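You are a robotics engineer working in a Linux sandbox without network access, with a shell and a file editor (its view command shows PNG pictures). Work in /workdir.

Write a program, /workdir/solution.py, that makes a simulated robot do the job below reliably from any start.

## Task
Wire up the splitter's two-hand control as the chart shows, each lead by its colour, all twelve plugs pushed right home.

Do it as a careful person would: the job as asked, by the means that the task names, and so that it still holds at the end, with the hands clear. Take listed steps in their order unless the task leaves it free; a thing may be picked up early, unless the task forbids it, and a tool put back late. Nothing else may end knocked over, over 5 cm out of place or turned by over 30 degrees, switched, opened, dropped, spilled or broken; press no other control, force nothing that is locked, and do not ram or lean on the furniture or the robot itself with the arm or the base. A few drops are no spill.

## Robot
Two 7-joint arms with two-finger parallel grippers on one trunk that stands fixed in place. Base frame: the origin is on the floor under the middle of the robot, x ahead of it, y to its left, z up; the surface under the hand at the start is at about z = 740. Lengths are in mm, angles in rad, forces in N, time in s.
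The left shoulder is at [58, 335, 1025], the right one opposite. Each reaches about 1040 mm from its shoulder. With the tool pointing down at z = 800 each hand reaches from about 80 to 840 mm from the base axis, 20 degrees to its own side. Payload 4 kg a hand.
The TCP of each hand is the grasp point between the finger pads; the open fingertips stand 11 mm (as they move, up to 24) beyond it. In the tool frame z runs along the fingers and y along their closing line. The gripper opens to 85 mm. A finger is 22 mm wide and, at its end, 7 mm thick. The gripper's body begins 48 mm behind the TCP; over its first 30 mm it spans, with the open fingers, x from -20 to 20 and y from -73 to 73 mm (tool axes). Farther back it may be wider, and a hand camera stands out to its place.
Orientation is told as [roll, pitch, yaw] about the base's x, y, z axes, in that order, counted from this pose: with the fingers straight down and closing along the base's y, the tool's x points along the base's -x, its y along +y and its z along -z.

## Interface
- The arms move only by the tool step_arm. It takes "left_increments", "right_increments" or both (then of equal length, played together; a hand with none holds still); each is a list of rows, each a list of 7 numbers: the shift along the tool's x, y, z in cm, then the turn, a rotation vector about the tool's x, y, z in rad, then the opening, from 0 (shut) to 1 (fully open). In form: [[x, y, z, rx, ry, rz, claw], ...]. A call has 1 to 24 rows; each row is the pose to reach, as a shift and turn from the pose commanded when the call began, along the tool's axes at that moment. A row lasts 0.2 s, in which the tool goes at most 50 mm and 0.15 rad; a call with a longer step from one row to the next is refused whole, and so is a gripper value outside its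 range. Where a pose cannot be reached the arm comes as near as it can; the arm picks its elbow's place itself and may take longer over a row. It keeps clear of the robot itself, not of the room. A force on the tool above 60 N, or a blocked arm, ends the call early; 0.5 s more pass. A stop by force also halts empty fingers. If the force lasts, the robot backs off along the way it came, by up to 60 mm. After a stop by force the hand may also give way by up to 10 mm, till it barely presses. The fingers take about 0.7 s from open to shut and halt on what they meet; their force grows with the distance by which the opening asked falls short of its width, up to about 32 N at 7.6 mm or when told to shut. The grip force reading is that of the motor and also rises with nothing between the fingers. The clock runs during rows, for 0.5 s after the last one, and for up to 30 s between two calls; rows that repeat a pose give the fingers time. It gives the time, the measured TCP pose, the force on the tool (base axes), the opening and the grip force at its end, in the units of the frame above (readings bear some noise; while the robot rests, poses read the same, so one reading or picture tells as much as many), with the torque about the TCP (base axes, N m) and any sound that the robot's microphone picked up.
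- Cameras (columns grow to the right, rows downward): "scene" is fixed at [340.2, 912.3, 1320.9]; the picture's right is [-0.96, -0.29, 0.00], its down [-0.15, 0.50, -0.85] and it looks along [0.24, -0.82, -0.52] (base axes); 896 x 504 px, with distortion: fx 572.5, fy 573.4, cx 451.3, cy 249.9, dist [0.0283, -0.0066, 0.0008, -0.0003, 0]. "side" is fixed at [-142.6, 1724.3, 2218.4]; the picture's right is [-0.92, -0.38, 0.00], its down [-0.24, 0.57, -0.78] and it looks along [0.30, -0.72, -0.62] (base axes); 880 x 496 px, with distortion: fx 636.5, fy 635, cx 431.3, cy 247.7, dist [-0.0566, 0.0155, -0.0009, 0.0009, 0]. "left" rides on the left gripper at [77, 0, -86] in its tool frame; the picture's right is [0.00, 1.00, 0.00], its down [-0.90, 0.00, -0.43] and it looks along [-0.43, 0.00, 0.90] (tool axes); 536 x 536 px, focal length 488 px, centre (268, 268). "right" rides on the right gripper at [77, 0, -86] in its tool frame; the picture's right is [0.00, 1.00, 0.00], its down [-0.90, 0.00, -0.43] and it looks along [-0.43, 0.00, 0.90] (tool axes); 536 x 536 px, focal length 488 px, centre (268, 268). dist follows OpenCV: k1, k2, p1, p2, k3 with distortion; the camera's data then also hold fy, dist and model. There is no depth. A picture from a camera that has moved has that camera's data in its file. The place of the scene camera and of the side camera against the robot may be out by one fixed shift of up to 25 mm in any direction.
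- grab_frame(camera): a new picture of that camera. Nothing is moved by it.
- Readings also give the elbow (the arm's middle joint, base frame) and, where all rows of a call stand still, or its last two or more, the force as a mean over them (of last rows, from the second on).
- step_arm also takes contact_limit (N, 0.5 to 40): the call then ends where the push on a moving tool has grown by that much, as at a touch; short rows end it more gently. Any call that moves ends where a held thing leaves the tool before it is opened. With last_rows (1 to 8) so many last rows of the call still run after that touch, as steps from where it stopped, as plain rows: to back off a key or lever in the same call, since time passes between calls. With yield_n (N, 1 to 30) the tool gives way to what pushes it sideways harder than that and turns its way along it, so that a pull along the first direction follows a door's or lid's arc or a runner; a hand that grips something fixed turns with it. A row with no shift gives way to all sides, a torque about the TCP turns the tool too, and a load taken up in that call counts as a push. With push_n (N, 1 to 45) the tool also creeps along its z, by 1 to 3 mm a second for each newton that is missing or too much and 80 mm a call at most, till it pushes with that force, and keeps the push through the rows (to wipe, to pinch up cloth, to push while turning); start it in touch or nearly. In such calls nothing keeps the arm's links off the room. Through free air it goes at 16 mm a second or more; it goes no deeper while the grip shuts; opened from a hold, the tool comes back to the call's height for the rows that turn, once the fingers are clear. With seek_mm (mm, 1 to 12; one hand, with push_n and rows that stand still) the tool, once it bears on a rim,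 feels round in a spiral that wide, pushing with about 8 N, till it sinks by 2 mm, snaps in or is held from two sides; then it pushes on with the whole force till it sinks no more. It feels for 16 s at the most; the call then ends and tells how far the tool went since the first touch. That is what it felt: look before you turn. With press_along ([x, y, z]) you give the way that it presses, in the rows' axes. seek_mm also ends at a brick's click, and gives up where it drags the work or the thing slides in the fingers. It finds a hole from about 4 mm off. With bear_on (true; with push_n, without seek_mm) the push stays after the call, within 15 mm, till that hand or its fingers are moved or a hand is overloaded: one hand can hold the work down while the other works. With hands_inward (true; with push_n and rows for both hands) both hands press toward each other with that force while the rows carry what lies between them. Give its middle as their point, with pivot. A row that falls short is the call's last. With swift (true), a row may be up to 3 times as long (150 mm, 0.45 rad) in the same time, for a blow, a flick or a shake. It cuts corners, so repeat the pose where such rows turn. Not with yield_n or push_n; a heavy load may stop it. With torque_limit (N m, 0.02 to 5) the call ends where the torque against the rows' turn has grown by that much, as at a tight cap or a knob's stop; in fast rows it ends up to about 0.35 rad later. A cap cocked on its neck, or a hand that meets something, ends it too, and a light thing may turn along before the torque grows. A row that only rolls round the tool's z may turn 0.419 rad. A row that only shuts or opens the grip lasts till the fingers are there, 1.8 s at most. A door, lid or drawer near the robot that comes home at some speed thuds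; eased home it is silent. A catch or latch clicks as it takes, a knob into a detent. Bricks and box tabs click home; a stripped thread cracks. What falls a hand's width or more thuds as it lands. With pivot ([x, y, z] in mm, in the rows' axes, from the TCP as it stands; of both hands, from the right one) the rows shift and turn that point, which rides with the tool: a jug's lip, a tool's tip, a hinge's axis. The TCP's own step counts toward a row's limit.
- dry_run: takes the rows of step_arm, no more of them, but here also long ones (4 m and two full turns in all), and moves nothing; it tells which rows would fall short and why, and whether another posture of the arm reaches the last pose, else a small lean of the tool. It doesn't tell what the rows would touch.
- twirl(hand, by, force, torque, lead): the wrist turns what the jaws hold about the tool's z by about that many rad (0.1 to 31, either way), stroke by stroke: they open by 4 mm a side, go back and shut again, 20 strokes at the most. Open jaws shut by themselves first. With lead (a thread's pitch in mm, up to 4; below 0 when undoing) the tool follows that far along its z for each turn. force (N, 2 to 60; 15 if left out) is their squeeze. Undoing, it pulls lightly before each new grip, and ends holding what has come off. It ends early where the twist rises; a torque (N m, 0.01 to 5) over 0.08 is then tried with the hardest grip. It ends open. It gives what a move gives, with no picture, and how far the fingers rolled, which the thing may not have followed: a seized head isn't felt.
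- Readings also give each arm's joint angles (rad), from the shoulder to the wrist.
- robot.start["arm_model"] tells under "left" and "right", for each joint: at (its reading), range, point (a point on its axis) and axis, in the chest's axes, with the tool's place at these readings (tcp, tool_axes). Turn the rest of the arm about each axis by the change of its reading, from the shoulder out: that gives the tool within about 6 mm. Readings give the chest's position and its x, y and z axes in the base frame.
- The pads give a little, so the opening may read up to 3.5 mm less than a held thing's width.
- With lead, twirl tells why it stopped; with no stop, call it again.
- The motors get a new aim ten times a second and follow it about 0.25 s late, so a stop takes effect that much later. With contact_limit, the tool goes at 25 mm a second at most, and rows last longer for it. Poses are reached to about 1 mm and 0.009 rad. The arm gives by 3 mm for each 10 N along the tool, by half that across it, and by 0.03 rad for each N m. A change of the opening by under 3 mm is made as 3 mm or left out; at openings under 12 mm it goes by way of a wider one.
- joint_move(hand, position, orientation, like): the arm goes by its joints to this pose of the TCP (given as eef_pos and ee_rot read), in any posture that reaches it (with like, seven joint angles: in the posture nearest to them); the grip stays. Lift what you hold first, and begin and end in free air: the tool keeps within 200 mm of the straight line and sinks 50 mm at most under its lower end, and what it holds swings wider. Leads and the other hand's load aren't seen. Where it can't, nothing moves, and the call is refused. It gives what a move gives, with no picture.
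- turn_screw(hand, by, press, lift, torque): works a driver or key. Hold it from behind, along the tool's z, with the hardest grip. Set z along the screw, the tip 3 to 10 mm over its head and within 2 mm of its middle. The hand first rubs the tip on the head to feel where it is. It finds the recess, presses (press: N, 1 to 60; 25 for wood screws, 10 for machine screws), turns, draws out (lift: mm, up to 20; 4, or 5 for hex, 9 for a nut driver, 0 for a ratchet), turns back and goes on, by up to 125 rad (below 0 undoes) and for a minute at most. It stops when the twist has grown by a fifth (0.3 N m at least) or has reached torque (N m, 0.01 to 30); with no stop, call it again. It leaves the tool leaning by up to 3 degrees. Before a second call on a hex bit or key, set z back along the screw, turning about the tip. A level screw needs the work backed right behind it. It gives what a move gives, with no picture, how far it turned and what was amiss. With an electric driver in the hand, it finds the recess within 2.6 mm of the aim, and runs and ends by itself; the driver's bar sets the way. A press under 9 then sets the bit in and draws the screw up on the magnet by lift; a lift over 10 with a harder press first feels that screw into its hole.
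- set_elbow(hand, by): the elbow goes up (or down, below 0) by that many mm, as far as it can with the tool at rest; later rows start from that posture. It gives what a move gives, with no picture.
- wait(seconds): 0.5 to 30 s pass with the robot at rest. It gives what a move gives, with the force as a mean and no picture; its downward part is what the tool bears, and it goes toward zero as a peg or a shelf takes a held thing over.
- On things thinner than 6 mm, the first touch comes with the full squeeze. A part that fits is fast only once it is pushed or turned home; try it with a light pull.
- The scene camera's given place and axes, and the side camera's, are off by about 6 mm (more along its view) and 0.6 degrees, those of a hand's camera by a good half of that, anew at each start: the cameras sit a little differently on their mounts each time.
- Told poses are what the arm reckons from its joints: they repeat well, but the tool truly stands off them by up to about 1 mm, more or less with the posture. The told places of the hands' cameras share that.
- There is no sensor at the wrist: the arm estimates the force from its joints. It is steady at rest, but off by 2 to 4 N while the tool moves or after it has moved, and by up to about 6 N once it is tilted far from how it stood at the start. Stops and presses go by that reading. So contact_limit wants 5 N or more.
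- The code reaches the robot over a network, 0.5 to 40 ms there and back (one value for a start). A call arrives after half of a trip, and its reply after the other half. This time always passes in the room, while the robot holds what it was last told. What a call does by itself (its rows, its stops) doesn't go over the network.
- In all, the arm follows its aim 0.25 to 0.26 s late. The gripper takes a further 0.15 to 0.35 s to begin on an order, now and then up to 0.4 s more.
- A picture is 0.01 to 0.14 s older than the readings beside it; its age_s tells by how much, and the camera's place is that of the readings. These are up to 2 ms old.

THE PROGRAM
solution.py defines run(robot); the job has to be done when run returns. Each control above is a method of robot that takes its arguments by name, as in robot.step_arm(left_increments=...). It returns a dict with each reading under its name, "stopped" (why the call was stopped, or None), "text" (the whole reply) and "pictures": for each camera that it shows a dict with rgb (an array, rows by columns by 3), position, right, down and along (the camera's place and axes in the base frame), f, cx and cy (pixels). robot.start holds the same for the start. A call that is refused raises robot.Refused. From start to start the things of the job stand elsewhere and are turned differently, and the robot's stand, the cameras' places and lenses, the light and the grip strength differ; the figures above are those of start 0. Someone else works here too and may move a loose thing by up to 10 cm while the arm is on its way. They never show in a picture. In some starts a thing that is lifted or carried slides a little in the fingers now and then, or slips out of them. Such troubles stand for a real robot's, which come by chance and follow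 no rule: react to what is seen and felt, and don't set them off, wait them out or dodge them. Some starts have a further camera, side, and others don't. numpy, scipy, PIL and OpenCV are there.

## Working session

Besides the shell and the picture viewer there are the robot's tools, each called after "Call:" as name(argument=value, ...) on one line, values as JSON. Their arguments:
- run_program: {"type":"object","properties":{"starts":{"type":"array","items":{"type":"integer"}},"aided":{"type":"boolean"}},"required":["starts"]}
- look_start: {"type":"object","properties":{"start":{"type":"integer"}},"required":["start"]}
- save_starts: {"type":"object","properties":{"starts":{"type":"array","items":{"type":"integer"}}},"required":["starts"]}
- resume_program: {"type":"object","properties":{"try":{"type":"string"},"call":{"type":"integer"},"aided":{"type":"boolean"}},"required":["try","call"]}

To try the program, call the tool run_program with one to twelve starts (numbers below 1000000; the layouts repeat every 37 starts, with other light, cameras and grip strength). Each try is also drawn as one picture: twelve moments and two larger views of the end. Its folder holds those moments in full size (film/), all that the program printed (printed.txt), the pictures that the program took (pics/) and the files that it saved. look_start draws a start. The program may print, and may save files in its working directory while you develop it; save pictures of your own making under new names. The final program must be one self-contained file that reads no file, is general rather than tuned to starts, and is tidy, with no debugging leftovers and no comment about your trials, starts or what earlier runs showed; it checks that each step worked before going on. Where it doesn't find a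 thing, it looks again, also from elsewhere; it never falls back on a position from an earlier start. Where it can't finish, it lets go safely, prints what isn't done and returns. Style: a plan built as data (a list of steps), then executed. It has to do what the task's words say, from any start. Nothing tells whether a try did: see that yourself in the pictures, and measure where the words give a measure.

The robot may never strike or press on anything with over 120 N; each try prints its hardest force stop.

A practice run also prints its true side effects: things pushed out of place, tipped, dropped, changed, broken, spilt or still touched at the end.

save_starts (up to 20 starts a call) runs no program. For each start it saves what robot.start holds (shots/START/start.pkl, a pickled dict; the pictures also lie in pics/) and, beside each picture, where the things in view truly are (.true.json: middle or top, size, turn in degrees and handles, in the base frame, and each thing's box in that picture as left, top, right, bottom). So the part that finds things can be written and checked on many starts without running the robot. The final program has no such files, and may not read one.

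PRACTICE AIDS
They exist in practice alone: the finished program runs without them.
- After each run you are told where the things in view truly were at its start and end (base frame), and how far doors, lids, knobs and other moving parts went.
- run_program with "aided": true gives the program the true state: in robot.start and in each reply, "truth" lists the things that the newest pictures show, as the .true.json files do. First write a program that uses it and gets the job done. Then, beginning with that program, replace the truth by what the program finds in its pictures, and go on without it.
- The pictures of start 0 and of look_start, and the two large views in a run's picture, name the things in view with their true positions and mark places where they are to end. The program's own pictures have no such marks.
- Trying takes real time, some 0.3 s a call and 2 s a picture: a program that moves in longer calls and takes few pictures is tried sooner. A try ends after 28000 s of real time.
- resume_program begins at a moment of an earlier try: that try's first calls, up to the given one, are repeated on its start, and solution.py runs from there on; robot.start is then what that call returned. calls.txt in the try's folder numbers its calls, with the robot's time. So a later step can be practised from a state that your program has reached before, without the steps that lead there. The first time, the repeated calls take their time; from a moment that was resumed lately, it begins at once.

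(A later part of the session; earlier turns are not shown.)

View /workdir/view/t.png

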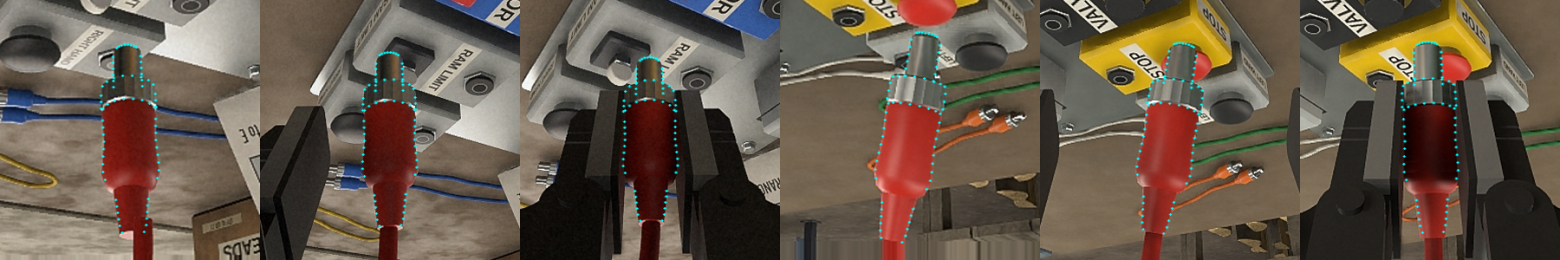

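```bash
cd /workdir && ls -la . src dev runs && cat src/p1_geom.py
```

```text
.:
total 48
drwxr-xr-x  9 agent agent 4096 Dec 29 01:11 .
drwxr-xr-x 22 root  root  4096 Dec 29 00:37 ..
drwxr-xr-x  2 agent agent 4096 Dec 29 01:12 dev
drwxr-xr-x  2 agent agent 4096 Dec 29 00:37 pics
drwxr-xr-x  9 agent agent 4096 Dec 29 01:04 runs
drwxr-xr-x 42 agent agent 4096 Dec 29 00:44 shots
-rw-r--r--  1 agent agent 4591 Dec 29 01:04 solution.py
drwxr-xr-x  2 agent agent 4096 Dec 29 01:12 src
drwxr-xr-x  3 agent agent 4096 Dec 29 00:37 start0
drwxr-xr-x  2 agent agent 4096 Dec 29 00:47 view

dev:
total 60
drwxr-xr-x 2 agent agent 4096 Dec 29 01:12 .
drwxr-xr-x 9 agent agent 4096 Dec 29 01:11 ..
-rw-r--r-- 1 agent agent 3519 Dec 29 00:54 base0.py
-rw-r--r-- 1 agent agent 3540 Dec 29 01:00 base1.py
-rw-r--r-- 1 agent agent  804 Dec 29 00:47 geo.py
-rw-r--r-- 1 agent agent 1146 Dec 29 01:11 hook.py
-rw-r--r-- 1 agent agent 1261 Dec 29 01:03 kin.py
-rw-r--r-- 1 agent agent 1189 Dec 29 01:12 lib.py
-rw-r--r-- 1 agent agent  772 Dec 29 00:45 mont.py
-rw-r--r-- 1 agent agent 1254 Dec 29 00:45 ortho.py
-rw-r--r-- 1 agent agent 2370 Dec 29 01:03 sim.py
-rw-r--r-- 1 agent agent  682 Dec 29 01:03 t1.py
-rw-r--r-- 1 agent agent 1304 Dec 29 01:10 t2.py
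-rw-r--r-- 1 agent agent  461 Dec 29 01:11 t3.py
-rw-r--r-- 1 agent agent 1068 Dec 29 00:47 tile.py

runs:
total 36
drwxr-xr-x 9 agent agent 4096 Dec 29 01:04 .
drwxr-xr-x 9 agent agent 4096 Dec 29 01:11 ..
drwxr-xr-x 4 agent agent 4096 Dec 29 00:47 003_start0
drwxr-xr-x 4 agent agent 4096 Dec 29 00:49 004_start0
drwxr-xr-x 4 agent agent 4096 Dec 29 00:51 005_start0
drwxr-xr-x 4 agent agent 4096 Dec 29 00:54 006_start0
drwxr-xr-x 4 agent agent 4096 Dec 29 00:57 007_start0
drwxr-xr-x 4 agent agent 4096 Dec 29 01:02 008_start0
drwxr-xr-x 4 agent agent 4096 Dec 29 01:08 009_start0

src:
total 40
drwxr-xr-x 2 agent agent 4096 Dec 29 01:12 .
drwxr-xr-x 9 agent agent 4096 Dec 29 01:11 ..
-rw-r--r-- 1 agent agent 5654 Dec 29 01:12 p1_geom.py
-rw-r--r-- 1 agent agent 4786 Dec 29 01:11 p2_board.py
-rw-r--r-- 1 agent agent 6104 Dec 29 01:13 p4_plug.py
-rw-r--r-- 1 agent agent 4408 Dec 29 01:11 p5_robot.py
import cv2
import numpy as np
from scipy.optimize import least_squares
from scipy.spatial.transform import Rotation

# ------------------------------------------------------------------ the parts (mm)

TABLE_Z = 740.0
DEVICES = ("LEFT HAND", "STOP", "VALVE", "MOTOR", "RAM LIMIT", "RIGHT HAND")
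PORTS = tuple("ABCDEF")
# The mouths of the sockets in the board's frame: backward, to the left, above the bench.
SOCKETS = {name: np.array([0.0, 195.0 - 78 * i, 44.0]) for i, name in enumerate(DEVICES)}
SOCKETS.update({name: np.array([116.0, 105.0 - 42 * i, 61.0]) for i, name in enumerate(PORTS)})
# The housings on the board: from and to backward, half width, height of the top.
HOUSINGS = ((-80, 16, 228, 40), (-76, -36, 220, 66), (66, 134, 131, 56))

# A plug by the distance from its tip: the pin's and the collar's ends, the middle, the radii.
PIN, COLLAR, MIDDLE, PLUG_RADIUS = 13.3, 20.2, 25.0, 7.45
PROFILE = np.array([(0, 3.2), (1, 4), (13.2, 4), (13.3, 7.45), (20.2, 7.45), (20.3, 7.15), (28, 6.7), (35.5, 7.1),
                    (38.8, 6.2), (41, 4.15), (50.5, 2.9), (50.6, 2.15), (99, 2.15)])

# Hue and its tolerance (degrees) and the least saturation of each coloured lead.
HUES = {"red": (3, 9, 0.5), "orange": (22, 8, 0.6), "yellow": (47, 10, 0.55),
        "green": (128, 32, 0.36), "blue": (218, 20, 0.45)}
COLOURS = (*HUES, "white")

# ------------------------------------------------------------------ geometry

UP = np.array([0.0, 0.0, 1.0])
SIDE = {"left": 1, "right": -1}
OTHER = {"left": "right", "right": "left"}


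def unit(v):
    v = np.asarray(v, float)
    return v / np.linalg.norm(v, axis=-1, keepdims=True)


def turn(vector):
    return Rotation.from_rotvec(vector).as_matrix()


def turn_between(a, b):
    """The rotation vector, in the axes of a, that takes orientation a to b."""
    return Rotation.from_matrix(a.T @ b).as_rotvec()


def from_angles(angles):
    return Rotation.from_euler("xyz", angles).as_matrix() @ np.diag([-1.0, 1.0, -1.0])


def attitude(heading, lean=0.0, roll=0.0):
    """Tool axes with the fingers swung from straight down toward a heading (degrees)."""
    return from_angles(np.radians([0, -lean, heading])) @ turn([0, 0, np.radians(roll)])


def toward(heading):
    return np.array([np.cos(np.radians(heading)), np.sin(np.radians(heading)), 0.0])


def ramp(value, low, high):
    return np.clip((value - low) / (high - low), 0, 1)


def sample(image, pixels):
    """An image's values at any array of (column, row); zero outside of it."""
    flat = np.nan_to_num(pixels, nan=-9).clip(-9, 9999).astype(np.float32).reshape(-1, 2)
    count = len(flat)
    grid = np.resize(flat, (-(-count // 1024) * 1024, 2)).reshape(-1, 1024, 2)
    values = cv2.remap(image, grid, None, cv2.INTER_LINEAR)
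    return values.reshape(-1, *image.shape[2:])[:count].reshape(pixels.shape[:-1] + image.shape[2:])


class View:
    """One picture of a hand camera; mount is the camera's shift and turn on its bracket."""

    def __init__(self, hand, picture, mount):
        self.hand = hand
        self.rgb = np.asarray(picture["rgb"], np.float32) / 255
        self.f = float(picture["f"])
        self.centre = np.array([picture["cx"], picture["cy"]], float) - 0.5
        told = np.column_stack([picture[k] for k in ("right", "down", "along")])
        self.told = np.array(picture["position"], float), Rotation.from_matrix(told).as_matrix()
        self.place(mount)
        self.masks, self.slopes = {}, None

    def place(self, mount):
        position, axes = self.told
        self.position, self.axes = position + axes @ mount[:3], axes @ turn(mount[3:])

    def project(self, points):
        local = (points - self.position) @ self.axes
        return self.centre + self.f * local[..., :2] / np.maximum(local[..., 2:], 1e-3)

    def sees(self, points, margin=0):
        pixels = self.project(points)
        return ((pixels >= margin) & (pixels < np.array(self.rgb.shape[1::-1]) - 1 - margin)).all(-1)

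    def gray(self):
        return cv2.cvtColor(self.rgb, cv2.COLOR_RGB2GRAY)

    def edges(self):
        """The products xx, xy and yy of the picture's slopes, summed over its colours."""
        if self.slopes is None:
            soft = cv2.GaussianBlur(np.sqrt(self.rgb + 0.01), (0, 0), 0.9)
            dx, dy = (cv2.Sobel(soft, -1, *order, scale=1 / 8) for order in ((1, 0), (0, 1)))
            self.slopes = np.dstack([(a * b).sum(-1) for a, b in ((dx, dx), (dx, dy), (dy, dy))])
        return self.slopes

    def mask(self, colour):
        """How much each pixel looks like a lead of that colour, from 0 to 1."""
        if colour not in self.masks:
            hue, sat, val = cv2.split(cv2.cvtColor(cv2.GaussianBlur(self.rgb, (0, 0), 0.7), cv2.COLOR_RGB2HSV))
            if colour == "white":
                usual = np.median(val)
                found = ramp(sat, 0.27, 0.19) * ramp(val, 1.1 * usual, 1.45 * usual)
            else:
                middle, width, least = HUES[colour]
                off = np.abs((hue - middle + 180) % 360 - 180)
                found = ramp(off, width + 3, width - 3) * ramp(sat, least - 0.08, least + 0.05) * ramp(val, 0.06, 0.13)
            self.masks[colour] = found.astype(np.float32)
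        return self.masks[colour]


def plane_grid(low, high, z, step):
    """Points of a level plane; the first index runs along x and the second along y."""
    x, y = np.meshgrid(np.arange(low[0], high[0], step), np.arange(low[1], high[1], step), indexing="ij")
    return np.stack([x, y, np.full_like(x, z, float)], -1)


def radii(half, step):
    span = np.arange(-half, half + 1) * step
    return np.hypot(*np.meshgrid(span, span))
```

```bash
cd /workdir && cat src/p2_board.py src/p4_plug.py src/p5_robot.py
```

```text
# ------------------------------------------------------------------ seeing the board


class Board:
    """The mounting plate, with its origin on the bench under the middle of the devices' sockets."""

    def __init__(self, pose):
        self.pose = np.array(pose, float)
        self.origin, self.axes = self.pose[:3], turn([0, 0, self.pose[3]])
        self.heading = np.degrees(self.pose[3])

    def to_base(self, local):
        return self.origin + np.asarray(local, float) @ self.axes.T

    def to_local(self, points):
        return (points - self.origin) @ self.axes

    def socket(self, name):
        return self.to_base(SOCKETS[name])

    def height(self, points, margin=0.0):
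        """The z of the bench or of the housing at these places."""
        local = self.to_local(points)
        top = np.zeros(local.shape[:-1])
        for front, back, half, height in HOUSINGS:
            over = ((local[..., 0] > front - margin) & (local[..., 0] < back + margin)
                    & (np.abs(local[..., 1]) < half + margin))
            top = np.maximum(top, over * height)
        return top + self.origin[2]


def find_board(views):
    """The board's rough pose from the pattern of its dark sockets and two coloured boxes, or None."""
    low, high, step = (300, -500), (950, 500), 2.0
    r = radii(8, step)
    inner, outer = r <= 8.5, (r > 12) & (r <= 16)
    spot = (outer / outer.sum() - inner / inner.sum()).astype(np.float32)

    def merged(z, feature):
        grid = plane_grid(low, high, TABLE_Z + z, step)
        return np.max([feature(v, v.project(grid)) * v.sees(grid, 15) for v in views], 0).astype(np.float32)

    def dark_spots(view, pixels):
        flat = np.log(sample(cv2.GaussianBlur(view.gray(), (0, 0), 1), pixels) + 0.03)
        return np.clip(cv2.filter2D(flat, -1, spot), 0, 1)

    rows = {z: merged(z, dark_spots) for z in {s[2] for s in SOCKETS.values()}}
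    cues = [(rows[s[2]], s) for s in SOCKETS.values()]
    for name, colour in (("STOP", "yellow"), ("MOTOR", "blue")):
        box = merged(40, lambda view, pixels: cv2.blur(sample(view.mask(colour), pixels), (31, 31)))
        cues.append((3 * box, SOCKETS[name] - [30, 0, 0]))
    best = (0, None)
    for yaw in np.radians(np.arange(-30, 30.1, 1)):
        total = 0
        for image, offset in cues:
            dx, dy = (turn([0, 0, yaw]) @ offset)[:2] / step
            total = total + cv2.warpAffine(image, np.float32([[1, 0, -dy], [0, 1, -dx]]), image.shape[::-1])
        i, j = np.unravel_index(total.argmax(), total.shape)
        if total[i, j] > best[0]:
            best = (total[i, j], [low[0] + i * step, low[1] + j * step, TABLE_Z, yaw])
    return Board(best[1]) if best[0] > 7 else None


def find_mouth(view, guess, reach):
    """The middle of the bright ring round a socket's hole near a guess, in its plane, or None."""
    step, half = 0.25, 34
    if not view.sees(guess, 25):
        return None
    span = reach + half * step
    grid = plane_grid(guess - span, guess + span, guess[2], step)
    flat = np.sqrt(sample(view.gray(), view.project(grid)))
    r = radii(half, step)
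    blur = max(0.45, 0.9 * np.linalg.norm(guess - view.position) / view.f)
    ring = np.exp(-0.5 * ((r - 4.9) / blur) ** 2) + 0.25 * ramp(r, 4.4, 5.4)
    match = cv2.matchTemplate(flat, ring.astype(np.float32), cv2.TM_CCOEFF_NORMED, mask=(r < 8).astype(np.float32))
    match = np.nan_to_num(match, posinf=0)
    i, j = np.unravel_index(match.argmax(), match.shape)
    return grid[i + half, j + half] if match[i, j] > 0.55 else None


def fit_board(views, board):
    """Fit the board's pose and both cameras' mounts to the sockets seen; None if too few are."""
    spread = np.tile([2.5] * 3 + [0.005] * 3, 2)
    state = np.r_[board.pose, np.zeros(12)]

    def apply(state):
        mounts = {"left": state[4:10], "right": state[10:16]}
        for view in views:
            view.place(mounts[view.hand])
        return Board(state[:4]), mounts

    def misses(state):
        board, _ = apply(state)
        return np.concatenate([view.project(board.socket(name)) - pixel for view, name, pixel in seen])

    for reach in (9, 3):
        board, _ = apply(state)
        found = [(view, name, find_mouth(view, board.socket(name), reach)) for view in views for name in SOCKETS]
        seen = [(view, name, view.project(mouth)) for view, name, mouth in found if mouth is not None]
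        if min(sum(view.hand == hand for view, _, _ in seen) for hand in SIDE) < 10:
            return None
        state = least_squares(lambda s: np.r_[misses(s) / 1.5, s[4:] / spread, (s[2] - TABLE_Z) / 3], state,
                              loss="soft_l1", x_scale=np.r_[1, 1, 1, 0.003, spread]).x
    return apply(state) if np.median(np.abs(misses(state))) < 2 else None


# ------------------------------------------------------------------ seeing a plug


class Plug:
    """Where a plug is: its middle and the way that its pin points."""

    def __init__(self, middle, axis, score=0.0):
        self.middle, self.axis, self.score = np.array(middle, float), unit(axis), score

    def at(self, distance):
        """The point on the axis that far from the tip."""
        return self.middle + (MIDDLE - distance) * self.axis

    def into(self, place, axes):
        return Plug(axes.T @ (self.middle - place), axes.T @ self.axis, self.score)

    def out_of(self, place, axes):
        return Plug(place + axes @ self.middle, axes @ self.axis, self.score)


def radius(distance):
    return np.interp(distance, *PROFILE.T)


def outline():
    """Pairs of near points along a plug's visible edges, as (from the tip, across, toward the eye)."""
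    along = np.r_[2:13:2.0, 14.5, 16.5, 18.5, 22:39:2.0, 43:51:1.5]
    pairs = [[(s, side * radius(s), 0) for s in (at - 0.4, at + 0.4)] for at in along for side in (-1, 1)]
    for s, r, widest in ((0.5, 3.6, 0.9), (PIN, PLUG_RADIUS, 1.2), (COLLAR, 7.3, 1.2)):
        pairs += [[(s, r * np.sin(a), r * np.cos(a)) for a in (at - 0.05, at + 0.05)]
                  for at in np.linspace(-widest, widest, 8)]
    return np.array(pairs).transpose(1, 0, 2)


def colour_probes():
    """Points that should and should not show the lead's colour, and their weights."""
    inside = [(s, c, 3) for s in (24, 29, 34) for c in (-4.8, 0, 4.8)] + [(s, 0, 1) for s in (42, 46, 50, 54)]
    outside = [(s, c * (radius(s) + 3), 0) for s in (23, 29, 35, 47, 52) for c in (-1, 1)]
    outside += [(15.5, c, 5) for c in (-4, 4)] + [(6, c, 0) for c in (-7.5, 7.5)]
    weights = np.r_[np.full(len(inside), 1 / len(inside)), np.full(len(outside), -1 / len(outside))]
    return np.array(inside + outside, float), weights


OUTLINE = outline()
PROBES, PROBE_WEIGHTS = colour_probes()


def plug_pixels(view, middles, axes, points):
    """The pixels of these model points for each of many plug poses."""
    across = unit(np.cross(axes, view.position - middles))
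    frames = np.stack([-axes, across, np.cross(across, axes)], 1)
    return view.project(middles[:, None] + (points - [MIDDLE, 0, 0]) @ frames)


def colour_fit(view, colour, middles, axes):
    return sample(view.mask(colour), plug_pixels(view, middles, axes, PROBES)) @ PROBE_WEIGHTS


def edge_fit(view, middles, axes):
    first, second = (plug_pixels(view, middles, axes, points) for points in OUTLINE)
    tx, ty = np.moveaxis(unit(second - first + 1e-9), -1, 0)
    xx, xy, yy = np.moveaxis(sample(view.edges(), (first + second) / 2), -1, 0)
    crossing = np.sqrt(np.maximum(xx * ty * ty - 2 * xy * tx * ty + yy * tx * tx, 0))
    return np.log1p(crossing / 0.015).mean(-1)


def sight_plug(view, colour, guess, shift=2.0, depth=5.0, tilt=0.1, penalty=None):
    """The pose near a guess that fits one view best; shift, depth (mm) and tilt (rad) say how near."""
    random = np.random.default_rng(0)
    ray = unit(guess.middle - view.position)
    across = unit(np.cross(guess.axis, ray))
    shifts, tilts = np.array([across, np.cross(across, ray), ray]), np.array([across, np.cross(across, guess.axis)])
    mean, cover = np.zeros(5), np.diag(np.array([shift, shift, depth, tilt, tilt]) ** 2)
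    for _ in range(22):
        tries = np.vstack([mean, random.multivariate_normal(mean, cover, 180)])
        middles, axes = guess.middle + tries[:, :3] @ shifts, unit(guess.axis + tries[:, 3:] @ tilts)
        scores = colour_fit(view, colour, middles, axes) + edge_fit(view, middles, axes)
        order = np.argsort(-(scores - (penalty(middles, axes) if penalty else 0)))
        steps = tries[order[:22]] - mean
        mean, cover = mean + steps.mean(0), 0.25 * cover + 0.75 * steps.T @ steps / len(steps)
    return Plug(middles[order[0]], axes[order[0]], scores[order[0]])


def merge_sightings(views, plugs):
    """The one plug that several views show, and by how many mm they disagree."""
    pull, push, lean = np.zeros((3, 3)), np.zeros(3), np.zeros((3, 3))
    for view, plug in zip(views, plugs):
        distance, ray = np.linalg.norm(plug.middle - view.position), unit(plug.middle - view.position)
        across = unit(np.cross(plug.axis, ray))
        weight = (np.eye(3) - 0.94 * np.outer(ray, ray)) / distance ** 2
        pull, push = pull + weight, push + weight @ plug.middle
        lean += (np.outer(across, across) + 0.02 * (np.eye(3) - np.outer(plug.axis, plug.axis))) / distance
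    middle, axis = np.linalg.solve(pull, push), np.linalg.eigh(lean)[1][:, 0]
    miss = max(np.linalg.norm(np.cross(middle - v.position, unit(p.middle - v.position))) for v, p in zip(views, plugs))
    return Plug(middle, axis * np.sign(axis @ plugs[0].axis), min(plug.score for plug in plugs)), miss


def best_apart(middles, scores, count, apart):
    """The indices of the best scores whose places lie apart from each other."""
    scores, chosen = scores.copy(), []
    for _ in range(count):
        chosen.append(scores.argmax())
        scores[np.linalg.norm(middles - middles[chosen[-1]], axis=1) < apart] = -np.inf
    return chosen


def find_hanging(views, colour, near, reach):
    """The plug that hangs within reach of a place, pin down."""
    middles = near + np.stack(np.meshgrid(*[np.arange(-r, r + 1, 3.0) for r in reach]), -1).reshape(-1, 3)
    showing = np.min([sample(cv2.blur(v.mask(colour), (9, 9)), v.project(middles + 4 * UP)) for v in views], 0)
    middles = middles[np.argsort(-showing)[:max(50, min(4000, int((showing > 0.4).sum())))]]
    leans = unit([(0, 0, -1)] + [0.3 * toward(heading) - UP for heading in range(0, 360, 60)])
    middles, axes = np.repeat(middles, len(leans), 0), np.tile(leans, (len(middles), 1))
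    scores = np.mean([colour_fit(view, colour, middles, axes) for view in views], 0)
    found = [merge_sightings(views, [sight_plug(view, colour, Plug(middles[i], axes[i])) for view in views])
             for i in best_apart(middles, scores, 3, 8)]
    return max(found, key=lambda f: f[0].score - 0.05 * f[1])


# ------------------------------------------------------------------ moving the arms


class Trouble(Exception):
    """A step did not work out."""


class Arms:
    """Both arms, moved by poses in the base frame."""

    ROW_TIME, MOST_ROWS, FULL_OPENING = 0.2, 24, 85.0

    def __init__(self, robot):
        self.robot = robot
        self.state = dict(robot.start)
        self.aim = {hand: self.pose(hand) for hand in SIDE}
        self.claw = {hand: min(1.0, self.opening(hand) / self.FULL_OPENING) for hand in SIDE}
        self.mounts = {hand: np.zeros(6) for hand in SIDE}
        self.sounds = []

    def pose(self, hand):
        return np.array(self.state[hand + "_eef_pos"], float), from_angles(self.state[hand + "_ee_rot"])

    def opening(self, hand):
        return float(self.state[hand + "_opening"])

    def force(self, hand):
        return np.array(self.state[hand + "_wrist_force"], float)

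    def joints(self, hand):
        return np.array(self.state[hand + "_joint angles"], float)

    def call(self, control, **arguments):
        reply = getattr(self.robot, control)(**arguments)
        self.state.update(reply)
        if reply.get("heard"):
            self.sounds.append(str(reply["heard"]))
        return reply

    def wait(self, seconds):
        self.call("wait", seconds=seconds)

    def look(self, hand):
        return View(hand, self.robot.grab_frame(camera=hand)["pictures"][hand], self.mounts[hand])

    def rows(self, hand, poses):
        place, axes = self.aim[hand]
        return [[*map(float, axes.T @ (p - place) / 10), *map(float, turn_between(axes, r)), self.claw[hand]]
                for p, r in poses]

    def play(self, poses, **options):
        """Send each hand through its poses, one a row; returns why it was stopped, or None."""
        for first in range(0, len(next(iter(poses.values()))), self.MOST_ROWS):
            part = {hand: row[first:first + self.MOST_ROWS] for hand, row in poses.items()}
            reply = self.call("step_arm", **{h + "_increments": self.rows(h, p) for h, p in part.items()}, **options)
            for hand in part:
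                settled = reply["stopped"] or "push_n" in options
                self.aim[hand] = self.pose(hand) if settled else part[hand][-1]
            if reply["stopped"]:
                return reply["stopped"]
        return None

    def move(self, paths, speed=200.0, spin=0.6, **options):
        """Take the hands together through their lists of (place, axes), easing in and out."""
        legs = max(len(path) for path in paths.values())
        paths = {h: [self.aim[h], *path, *[path[-1]] * (legs - len(path))] for h, path in paths.items()}
        lasts = [max(max(np.linalg.norm(path[i + 1][0] - path[i][0]) / speed,
                         np.linalg.norm(turn_between(path[i][1], path[i + 1][1])) / spin, 1e-3)
                     for path in paths.values()) for i in range(legs)]
        marks = np.r_[0, np.cumsum(lasts)]
        count = int(np.ceil(1.25 * marks[-1] / self.ROW_TIME))
        k = np.arange(1, count + 1)
        pace = np.minimum(1, np.minimum(k, count + 1 - k) / (0.2 * count + 1))
        poses = {hand: [] for hand in paths}
        for at in np.interp(np.cumsum(pace) / pace.sum() * marks[-1], marks, np.arange(legs + 1)):
            leg = min(int(at), legs - 1)
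            for hand, path in paths.items():
                (p, r), (q, s) = path[leg:leg + 2]
                poses[hand].append((p + (q - p) * (at - leg), r @ turn(turn_between(r, s) * (at - leg))))
        return self.play(poses, **options)

    def go(self, hand, *path, **options):
        return self.move({hand: list(path)}, **options)

    def set_opening(self, hand, opening):
        """The opening that the fingers take with the next move."""
        self.claw[hand] = float(opening) / self.FULL_OPENING

    def grip(self, hand, opening):
        self.set_opening(hand, opening)
        self.play({hand: [self.aim[hand]]})
        return self.opening(hand)

    def swing_to(self, hand, place, axes, like):
        """Go by the joints to a pose, in the posture nearest to the given one."""
        angles = Rotation.from_matrix(axes @ np.diag([-1.0, 1.0, -1.0])).as_euler("xyz")
        self.call("joint_move", hand=hand, position=[*map(float, place)], orientation=[*map(float, angles)],
                  like=list(like))
        self.aim[hand] = self.pose(hand)
```

```bash
cd /workdir && cat dev/lib.py dev/hook.py dev/base1.py dev/kin.py dev/sim.py dev/tile.py dev/mont.py; cat solution.py | tail -80
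```

```text
import sys,time,glob,pickle,json; sys.path.insert(0,'/workdir/dev')
exec(''.join(open(f).read() for f in sorted(glob.glob('/workdir/src/p[1-4]*.py'))))
from tile import tile
def PK(f): return pickle.load(open(f,'rb'))
def LV(f,mount=None):
    d=PK(f); m=d.get('mount') if mount is None else mount
    v=View(d.get('hand','left'),d['cam'],np.zeros(6) if m is None else m); v.d=d; v.name=f.split('/')[-1][:-4]; return v
def u8(v): return (np.clip(v.rgb,0,1)*255).astype(np.uint8)
def draw(v,plugs,crop=None,k=3,col=(0,255,255)):
    im=u8(v); u=v.project(plugs[0].middle) if plugs else np.array([268,268])
    if crop is None: k=1; o=np.zeros(2)
    else:
        crop=int(crop*v.f/np.linalg.norm(plugs[0].middle-v.position)); o=np.round(u-crop); im=cv2.getRectSubPix(im,(2*crop+1,2*crop+1),(float(o[0]+crop),float(o[1]+crop))); k=k/(2*crop+1)
        im=cv2.resize(im,None,fx=k,fy=k,interpolation=cv2.INTER_CUBIC)
    for p in plugs:
        for q in plug_pixels(v,p.middle[None],p.axis[None],OUTLINE.mean(0))[0]:
            q=(q-o+.5)*k-.5; cv2.circle(im,(int(q[0]*8),int(q[1]*8)),7,col,-1,cv2.LINE_AA,3)
    return im
def tl(p): return round(float(np.degrees(np.arccos(-p.axis[2]))),1)

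# ---- dev hook
import pickle, time, os
class Spy:
    def __init__(s,robot):
        s.r=robot; s.start=robot.start; s.Refused=robot.Refused; s.n=0; s.tag=''; s.last=dict(robot.start); s.truth=None
    def __getattr__(s,name):
        f=getattr(s.r,name)
        def g(**k):
            o=f(**k); s.n+=1
            if name=='grab_frame':
                c=k['camera']; s.truth=o.get('truth'); p=dict(o['pictures'][c])
                pickle.dump({'cam':p,'hand':c,'st':{a:b for a,b in s.last.items() if a not in('pictures','truth','text','arm_model')},'truth':s.truth,'tag':s.tag,'mount':getattr(s,'arms',None) and s.arms.mounts.get(c)},open(f'p{s.n:04d}_{c}.pkl','wb'))
                print(f'    #{s.n} pic {c} {s.tag}')
            elif name!='dry_run':
                s.last.update(o); hs=[h for h in SIDE if h+'_increments' in k or k.get('hand')==h]
                print(f"    #{s.n} {name} t={o['time']}",' | '.join(f"{h[0]} {o[h+'_eef_pos']} F{o[h+'_wrist_force']} op{o[h+'_opening']} j{np.round(o[h+'_joint angles'],1).tolist()}" for h in hs), (o['stopped'] or '')[:110], o.get('heard') or '')
            return o
        return g
import pickle, time
import numpy as np, cv2
from scipy.spatial.transform import Rotation as Rot
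R0=np.diag([-1.,1.,-1.]); UP=np.array([0,0,1.]); SIDE={'left':1,'right':-1}; OTHER={'left':'right','right':'left'}
def unit(v):
    v=np.asarray(v,float); return v/np.linalg.norm(v)
def rpy(r,p,y): return Rot.from_euler('xyz',[r,p,y]).as_matrix()@R0
def att(yaw,lean=0,roll=0): return rpy(0,-np.radians(lean),np.radians(yaw))@Rot.from_rotvec([0,0,np.radians(roll)]).as_matrix()
def ang(A,B): return np.linalg.norm(Rot.from_matrix(A.T@B).as_rotvec())
class B:
    def __init__(s,robot):
        s.r=robot; s.st=dict(robot.start)
        if 'left_eef_pos' not in s.st: s.st.update(robot.wait(seconds=.5))
        s.claw={h:(min(1,s.st[h+'_opening']/85) if s.st[h+'_finger_force']<15 else 0) for h in SIDE}
        s.cmd={h:s.pose(h) for h in SIDE}; s.heard=None
    def upd(s,o):
        s.st.update(o); s.heard=o.get('heard'); return o
    def pose(s,h): return np.array(s.st[h+'_eef_pos'],float), rpy(*s.st[h+'_ee_rot'])
    def show(s,h,tag=''):
        q,Q=s.pose(h); p,R=s.cmd[h]; o=s.st
        print(f"{tag} {h[0]} t={o['time']:.1f} at {np.round(q,1)} err {np.round(q-p,1)} {ang(Q,R):.3f} F {o[h+'_wrist_force']} op {o[h+'_opening']} j {np.round(o[h+'_joint angles'],2).tolist()}", o['stopped'] or '', s.heard or '')
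    def go(s,v=200,w=.6,hold=0,kw={},quiet=False,**paths):
        paths={h:[s.cmd[h]]+[(np.asarray(p,float),R) for p,R in (P if isinstance(P,list) else [P])] for h,P in paths.items()}
        n=max(len(P) for P in paths.values())-1
        for h in paths: paths[h]+= [paths[h][-1]]*(n+1-len(paths[h]))
        T=np.array([max(max(np.linalg.norm(P[i+1][0]-P[i][0])/v,ang(P[i][1],P[i+1][1])/w,1e-3) for P in paths.values()) for i in range(n)])
        cum=np.r_[0,np.cumsum(T)]; m=max(1,int(np.ceil(cum[-1]/.2*1.25)))
        k=np.arange(1,m+1); sp=np.minimum(1,np.minimum(k,m+1-k)/(0.2*m+1)); ts=np.cumsum(sp)/sp.sum()*cum[-1]
        seq={}
        for h,P in paths.items():
            seq[h]=[]
            for t in ts:
                i=min(n-1,np.searchsorted(cum,t,side='right')-1); f=(t-cum[i])/T[i]
                seq[h].append((P[i][0]+(P[i+1][0]-P[i][0])*f,P[i][1]@Rot.from_rotvec(Rot.from_matrix(P[i][1].T@P[i+1][1]).as_rotvec()*f).as_matrix()))
            seq[h]+=[seq[h][-1]]*hold
        for a in range(0,m+hold,24):
            args={}
            for h in seq:
                p,R=s.cmd[h]
                args[h+'_increments']=[[*map(float,R.T@(q-p)/10),*map(float,Rot.from_matrix(R.T@Q).as_rotvec()),s.claw[h]] for q,Q in seq[h][a:a+24]]
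                s.cmd[h]=seq[h][a:a+24][-1]
            o=s.upd(s.r.step_arm(**args,**kw))
            if o['stopped']: break
        for h in seq:
            if not quiet: s.show(h,'go')
            if o['stopped'] or 'push_n' in kw or 'yield_n' in kw: s.cmd[h]=s.pose(h)
        return o
    def grip(s,h,mm):
        s.claw[h]=mm/85; return s.go(**{h:s.cmd[h]})
    def wait(s,t): return s.upd(s.r.wait(seconds=t))
    def pic(s,c,name):
        o=s.r.grab_frame(camera=c); p=dict(o['pictures'][c])
        pickle.dump({'cam':p,'st':{k:v for k,v in s.st.items() if k not in('pictures',)},'truth':o.get('truth')},open(f'{name}.pkl','wb'))
        return p
    def plugs(s,name,cam='side'):
        o=s.r.grab_frame(camera=cam); out=[]
        for t in o['truth']:
            if t['name']==name+' plug': out.append((np.array(t['centre']),t['yaw'],t['tilt']))
        out.sort(key=lambda p:p[0][2]); print('   T',[(p.tolist(),y,t) for p,y,t in out]); return out
import numpy as np, pickle
from scipy.spatial.transform import Rotation as Rot
D=pickle.load(open('/workdir/shots/0/start.pkl','rb')); M=D['arm_model']; CH=np.array([0,0,1024.7])
def rot(a,t):
    a=np.asarray(a,float);a=a/np.linalg.norm(a);K=np.array([[0,-a[2],a[1]],[a[2],0,-a[0]],[-a[1],a[0],0]]);return np.eye(3)+np.sin(t)*K+(1-np.cos(t))*K@K
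def fk(h,q):
    m=M[h]; R=np.eye(3); t=np.zeros(3); P=[];A=[]
    for i in range(7):
        p=np.array(m['point'][i]); a=np.array(m['axis'][i]); P.append(R@p+t+CH); A.append(R@a)
        Q=rot(a,q[i]-m['at'][i]); t=t+R@(p-Q@p); R=R@Q
    return R@np.array(m['tcp'])+t+CH, R@np.array(m['tool_axes']).T, np.array(P), np.array(A)
def swivel(h,q):
    _,_,P,_=fk(h,q); s,e,w=P[1],P[3],P[5]; u=(w-s)/np.linalg.norm(w-s); up=np.array([0,0,1.])-u*u[2]; up/=np.linalg.norm(up); l=np.cross(up,u)
    return np.degrees(np.arctan2((e-s)@l,(e-s)@up))*(1 if h=='left' else -1)
if __name__=='__main__':
    import re,sys
    for f in sys.argv[1:]:
        for l in open(f):
            m=re.search(r' ([lr]) t=([\d.]+) .* j (\[.*?\])',l)
            if m:
                h={'l':'left','r':'right'}[m[1]]; q=eval(m[3]); p,R,P,A=fk(h,q); print(m[1],m[2],p.round(),'elb',P[3].round(),'wr',P[5].round(),round(swivel(h,q)),q[4:])
import numpy as np
from kin import *
from base1 import att,rpy,unit,ang
LO=np.array(M['left']['range'])[:,0]; HI=np.array(M['left']['range'])[:,1]
def jac(h,q):
    p,R,P,A=fk(h,q); return p,R,np.vstack([np.cross(A,p-P).T/300,A.T])
def step(h,q,pt,Rt,it=6,W=np.ones(7)):
    q=np.array(q,float)
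    for _ in range(it):
        p,R,J=jac(h,q); e=np.r_[(pt-p)/300,Rot.from_matrix(Rt@R.T).as_rotvec()]
        if np.abs(e).max()<2e-4: break
        w=W.copy()
        for k in range(3):
            dq=w*(J.T@np.linalg.solve((J*w)@J.T+1e-4*np.eye(6),e))
            bad=((q+dq>HI)|(q+dq<LO))&(w>0)
            if not bad.any(): break
            w[bad]=0
        dq*=min(1,.3/np.abs(dq).max()); q=np.clip(q+dq,LO,HI)
    p,R,_=jac(h,q); return q,np.linalg.norm(pt-p)+300*ang(R,Rt)
def follow(h,q,path):
    tr=[np.array(q,float)]; worst=0
    for pt,Rt in path:
        pt=np.asarray(pt,float); p,R,_,_=fk(h,tr[-1]); rv=Rot.from_matrix(R.T@Rt).as_rotvec(); n=int(max(np.linalg.norm(pt-p)/20,np.linalg.norm(rv)/.06))+1
        for k in range(1,n+1):
            q,e=step(h,tr[-1],p+(pt-p)*k/n,R@Rot.from_rotvec(rv*k/n).as_matrix()); tr.append(q); worst=max(worst,e)
    return np.array(tr),worst
def iksw(h,q,pt,Rt,sw):
    q=np.array(q,float); pt=np.asarray(pt,float)
    for _ in range(60):
        p,R,J=jac(h,q); s0=swivel(h,q); g=np.array([(swivel(h,q+1e-4*np.eye(7)[i])-s0)/1e-4 for i in range(7)])/57.3
        e=np.r_[(pt-p)/300,Rot.from_matrix(Rt@R.T).as_rotvec(),(sw-s0)/57.3]; J=np.vstack([J,g])
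        dq=J.T@np.linalg.solve(J@J.T+1e-4*np.eye(7),e); dq*=min(1,.25/np.abs(dq).max()); q+=dq
        if np.abs(e).max()<1e-4: break
    return q,np.abs(e).max()
if __name__=='__main__':
    X=np.array([450,0.])
    def holder(s): R=att(-50*s,50); return np.r_[X,1280]-unit(R[:,2]*[1,1,0])*45,R
    q=D['right_joint angles']; R=att(1)
    for path in ([([481,-246,800],R)],[([520,-246,900],R),([500,-200,1150],att(20,30)),holder(-1)],[([440,-120,1100],att(50,50)),([450,-25,940],att(60,55))]):
        tr,w=follow('right',q,path); q=tr[-1]; print(q.round(2),w)
    q=D['left_joint angles']
    for path in ([([400,200,1000],att(-40,25))],[([385,112,930],att(-60,25))],[([487,32,908],att(-60,25))],[([440,110,1080],att(-55,40)),holder(1)],[([470,130,1100],att(-40,30)),([500,170,1000],att(-25,25))]):
        tr,w=follow('left',q,path); q=tr[-1]; print(q.round(2),w)
import sys, cv2, numpy as np, pickle
def tile(ims,cols,out,size=None,names=None):
    r=[]
    for i,im in enumerate(ims):
        im=np.ascontiguousarray(im)
        if size: im=cv2.resize(im,(size,int(size*im.shape[0]/im.shape[1])),interpolation=cv2.INTER_AREA if size<im.shape[1] else cv2.INTER_CUBIC)
        im=im.copy()
        if names: cv2.putText(im,str(names[i]),(4,16),0,.55,(0,255,255),1,cv2.LINE_AA)
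        r.append(im)
    h=max(i.shape[0] for i in r); w=max(i.shape[1] for i in r)
    r=[cv2.copyMakeBorder(i,0,h-i.shape[0],0,w-i.shape[1],cv2.BORDER_CONSTANT) for i in r]
    while len(r)%cols: r.append(r[0]*0)
    cv2.imwrite(out,np.vstack([np.hstack(r[i:i+cols]) for i in range(0,len(r),cols)])[:,:,::-1])
if __name__=='__main__':
    cols=int(sys.argv[1]); size=int(sys.argv[2]); fs=sys.argv[3:]
    ims=[]
    for f in fs:
        if f.endswith('.pkl'): ims.append(pickle.load(open(f,'rb'))['cam']['rgb'])
        else: ims.append(cv2.imread(f)[:,:,::-1])
    tile(ims,cols,'/workdir/view/t.png',size,[f.split('/')[-1].split('.')[0] for f in fs])
import pickle, numpy as np, cv2, sys
def load(s): return pickle.load(open(f'/workdir/shots/{s}/start.pkl','rb'))
if __name__=='__main__':
    for g in range(0,40,4):
        rows=[]
        for s in range(g,g+4):
            d=load(s); p=d['pictures']
            sc=p['scene']['rgb']; sc=cv2.resize(sc,(int(sc.shape[1]*400/sc.shape[0]),400),interpolation=cv2.INTER_AREA)
            ims=[cv2.resize(p[k]['rgb'][::-1,::-1],(400,400),interpolation=cv2.INTER_AREA) for k in('left','right')]
            r=np.hstack([sc]+ims); r=cv2.copyMakeBorder(r,0,0,0,max(0,1560-r.shape[1]),cv2.BORDER_CONSTANT)[:,:1560].copy()
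            cv2.putText(r,str(s),(5,25),0,1,(255,255,0),2)
            rows.append(r)
        cv2.imwrite(f'/workdir/view/m{g}.png',np.vstack(rows)[:,:,::-1])
import pickle, time
import numpy as np, cv2
from scipy.spatial.transform import Rotation as Rot
R0=np.diag([-1.,1.,-1.]); UP=np.array([0,0,1.]); SIDE={'left':1,'right':-1}; OTHER={'left':'right','right':'left'}
def unit(v):
    v=np.asarray(v,float); return v/np.linalg.norm(v)
def rpy(r,p,y): return Rot.from_euler('xyz',[r,p,y]).as_matrix()@R0
def att(yaw,lean=0,roll=0): return rpy(0,-np.radians(lean),np.radians(yaw))@Rot.from_rotvec([0,0,np.radians(roll)]).as_matrix()
def ang(A,B): return np.linalg.norm(Rot.from_matrix(A.T@B).as_rotvec())
class B:
    def __init__(s,robot):
        s.r=robot; s.st=dict(robot.start)
        if 'left_eef_pos' not in s.st: s.st.update(robot.wait(seconds=.5))
        s.claw={h:(min(1,s.st[h+'_opening']/85) if s.st[h+'_finger_force']<15 else 0) for h in SIDE}
        s.cmd={h:s.pose(h) for h in SIDE}; s.heard=None
    def upd(s,o):
        s.st.update(o); s.heard=o.get('heard'); return o
    def pose(s,h): return np.array(s.st[h+'_eef_pos'],float), rpy(*s.st[h+'_ee_rot'])
    def show(s,h,tag=''):
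        q,Q=s.pose(h); p,R=s.cmd[h]; o=s.st
        print(f"{tag} {h[0]} t={o['time']:.1f} at {np.round(q,1)} err {np.round(q-p,1)} {ang(Q,R):.3f} F {o[h+'_wrist_force']} op {o[h+'_opening']} j {np.round(o[h+'_joint angles'],2).tolist()}", o['stopped'] or '', s.heard or '')
    def go(s,v=200,w=.6,hold=0,kw={},quiet=False,**paths):
        paths={h:[s.cmd[h]]+[(np.asarray(p,float),R) for p,R in (P if isinstance(P,list) else [P])] for h,P in paths.items()}
        n=max(len(P) for P in paths.values())-1
        for h in paths: paths[h]+= [paths[h][-1]]*(n+1-len(paths[h]))
        T=np.array([max(max(np.linalg.norm(P[i+1][0]-P[i][0])/v,ang(P[i][1],P[i+1][1])/w,1e-3) for P in paths.values()) for i in range(n)])
        cum=np.r_[0,np.cumsum(T)]; m=max(1,int(np.ceil(cum[-1]/.2*1.25)))
        k=np.arange(1,m+1); sp=np.minimum(1,np.minimum(k,m+1-k)/(0.2*m+1)); ts=np.cumsum(sp)/sp.sum()*cum[-1]
        seq={}
        for h,P in paths.items():
            seq[h]=[]
            for t in ts:
                i=min(n-1,np.searchsorted(cum,t,side='right')-1); f=(t-cum[i])/T[i]
                seq[h].append((P[i][0]+(P[i+1][0]-P[i][0])*f,P[i][1]@Rot.from_rotvec(Rot.from_matrix(P[i][1].T@P[i+1][1]).as_rotvec()*f).as_matrix()))
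            seq[h]+=[seq[h][-1]]*hold
        for a in range(0,m+hold,24):
            args={}
            for h in seq:
                p,R=s.cmd[h]
                args[h+'_increments']=[[*map(float,R.T@(q-p)/10),*map(float,Rot.from_matrix(R.T@Q).as_rotvec()),s.claw[h]] for q,Q in seq[h][a:a+24]]
                s.cmd[h]=seq[h][a:a+24][-1]
            o=s.upd(s.r.step_arm(**args,**kw))
            if o['stopped']: break
        for h in seq:
            if not quiet: s.show(h,'go')
            if o['stopped'] or 'push_n' in kw or 'yield_n' in kw: s.cmd[h]=s.pose(h)
        return o
    def grip(s,h,mm):
        s.claw[h]=mm/85; return s.go(**{h:s.cmd[h]})
    def wait(s,t): return s.upd(s.r.wait(seconds=t))
    def pic(s,c,name):
        o=s.r.grab_frame(camera=c); p=dict(o['pictures'][c])
        pickle.dump({'cam':p,'st':{k:v for k,v in s.st.items() if k not in('pictures',)},'truth':o.get('truth')},open(f'{name}.pkl','wb'))
        return p
    def plugs(s,name,cam='side'):
        o=s.r.grab_frame(camera=cam); out=[]
        for t in o['truth']:
            if t['name']==name+' plug': out.append((np.array(t['centre']),t['yaw'],t['tilt']))
        out.sort(key=lambda p:p[0][2]); print('   T',[(p.tolist(),y,t) for p,y,t in out]); return out
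def run(robot):
    b=B(robot); h='left'
    b.upd(robot.set_elbow(hand=h,by=-50)); b.show(h,'elb')
    S=np.array([583,167.3,784.5])
    c,y,t=b.plugs('red')[1]; p,R=b.pose(h); ih=R.T@(c-p); print(ih)
    b.go(right=([500,-40,950],att(25,25)))
    for dx,dy,ln in [(0,0,25),(2.5,0,25),(-2.5,0,25),(0,2.5,25),(0,0,29),(0,0,21)]:
        print('=====',dx,dy,ln)
        R=att(-15,ln); p=S+[dx,dy,25+4]-R@ih
        b.go(left=(p+[0,0,15],R),quiet=True); b.go(left=(p,R),v=40); b.plugs('red')
        t0=b.st['time']
        o=b.go(left=(p,R),hold=2,kw=dict(push_n=22,seek_mm=5,press_along=[float(v) for v in R.T@-UP]))
        print({k:v for k,v in o.items() if not k.startswith(('left_j','left_e','right','chest')) and k not in('text','pictures','truth','time')})
        c,y,t=b.plugs('red')[0]; b.pic(h,f'i{dx}_{dy}_{ln}'); q,R=b.pose(h); print('ih',R.T@(c-q))
        for k in (4,8,14,25):
            b.go(left=(q+[0,0,k],R),v=20)
        c,y,t=b.plugs('red')[0]; q,R=b.pose(h); ih=R.T@(c-q); print('ih',ih)
        if np.linalg.norm(ih)>28: break
```

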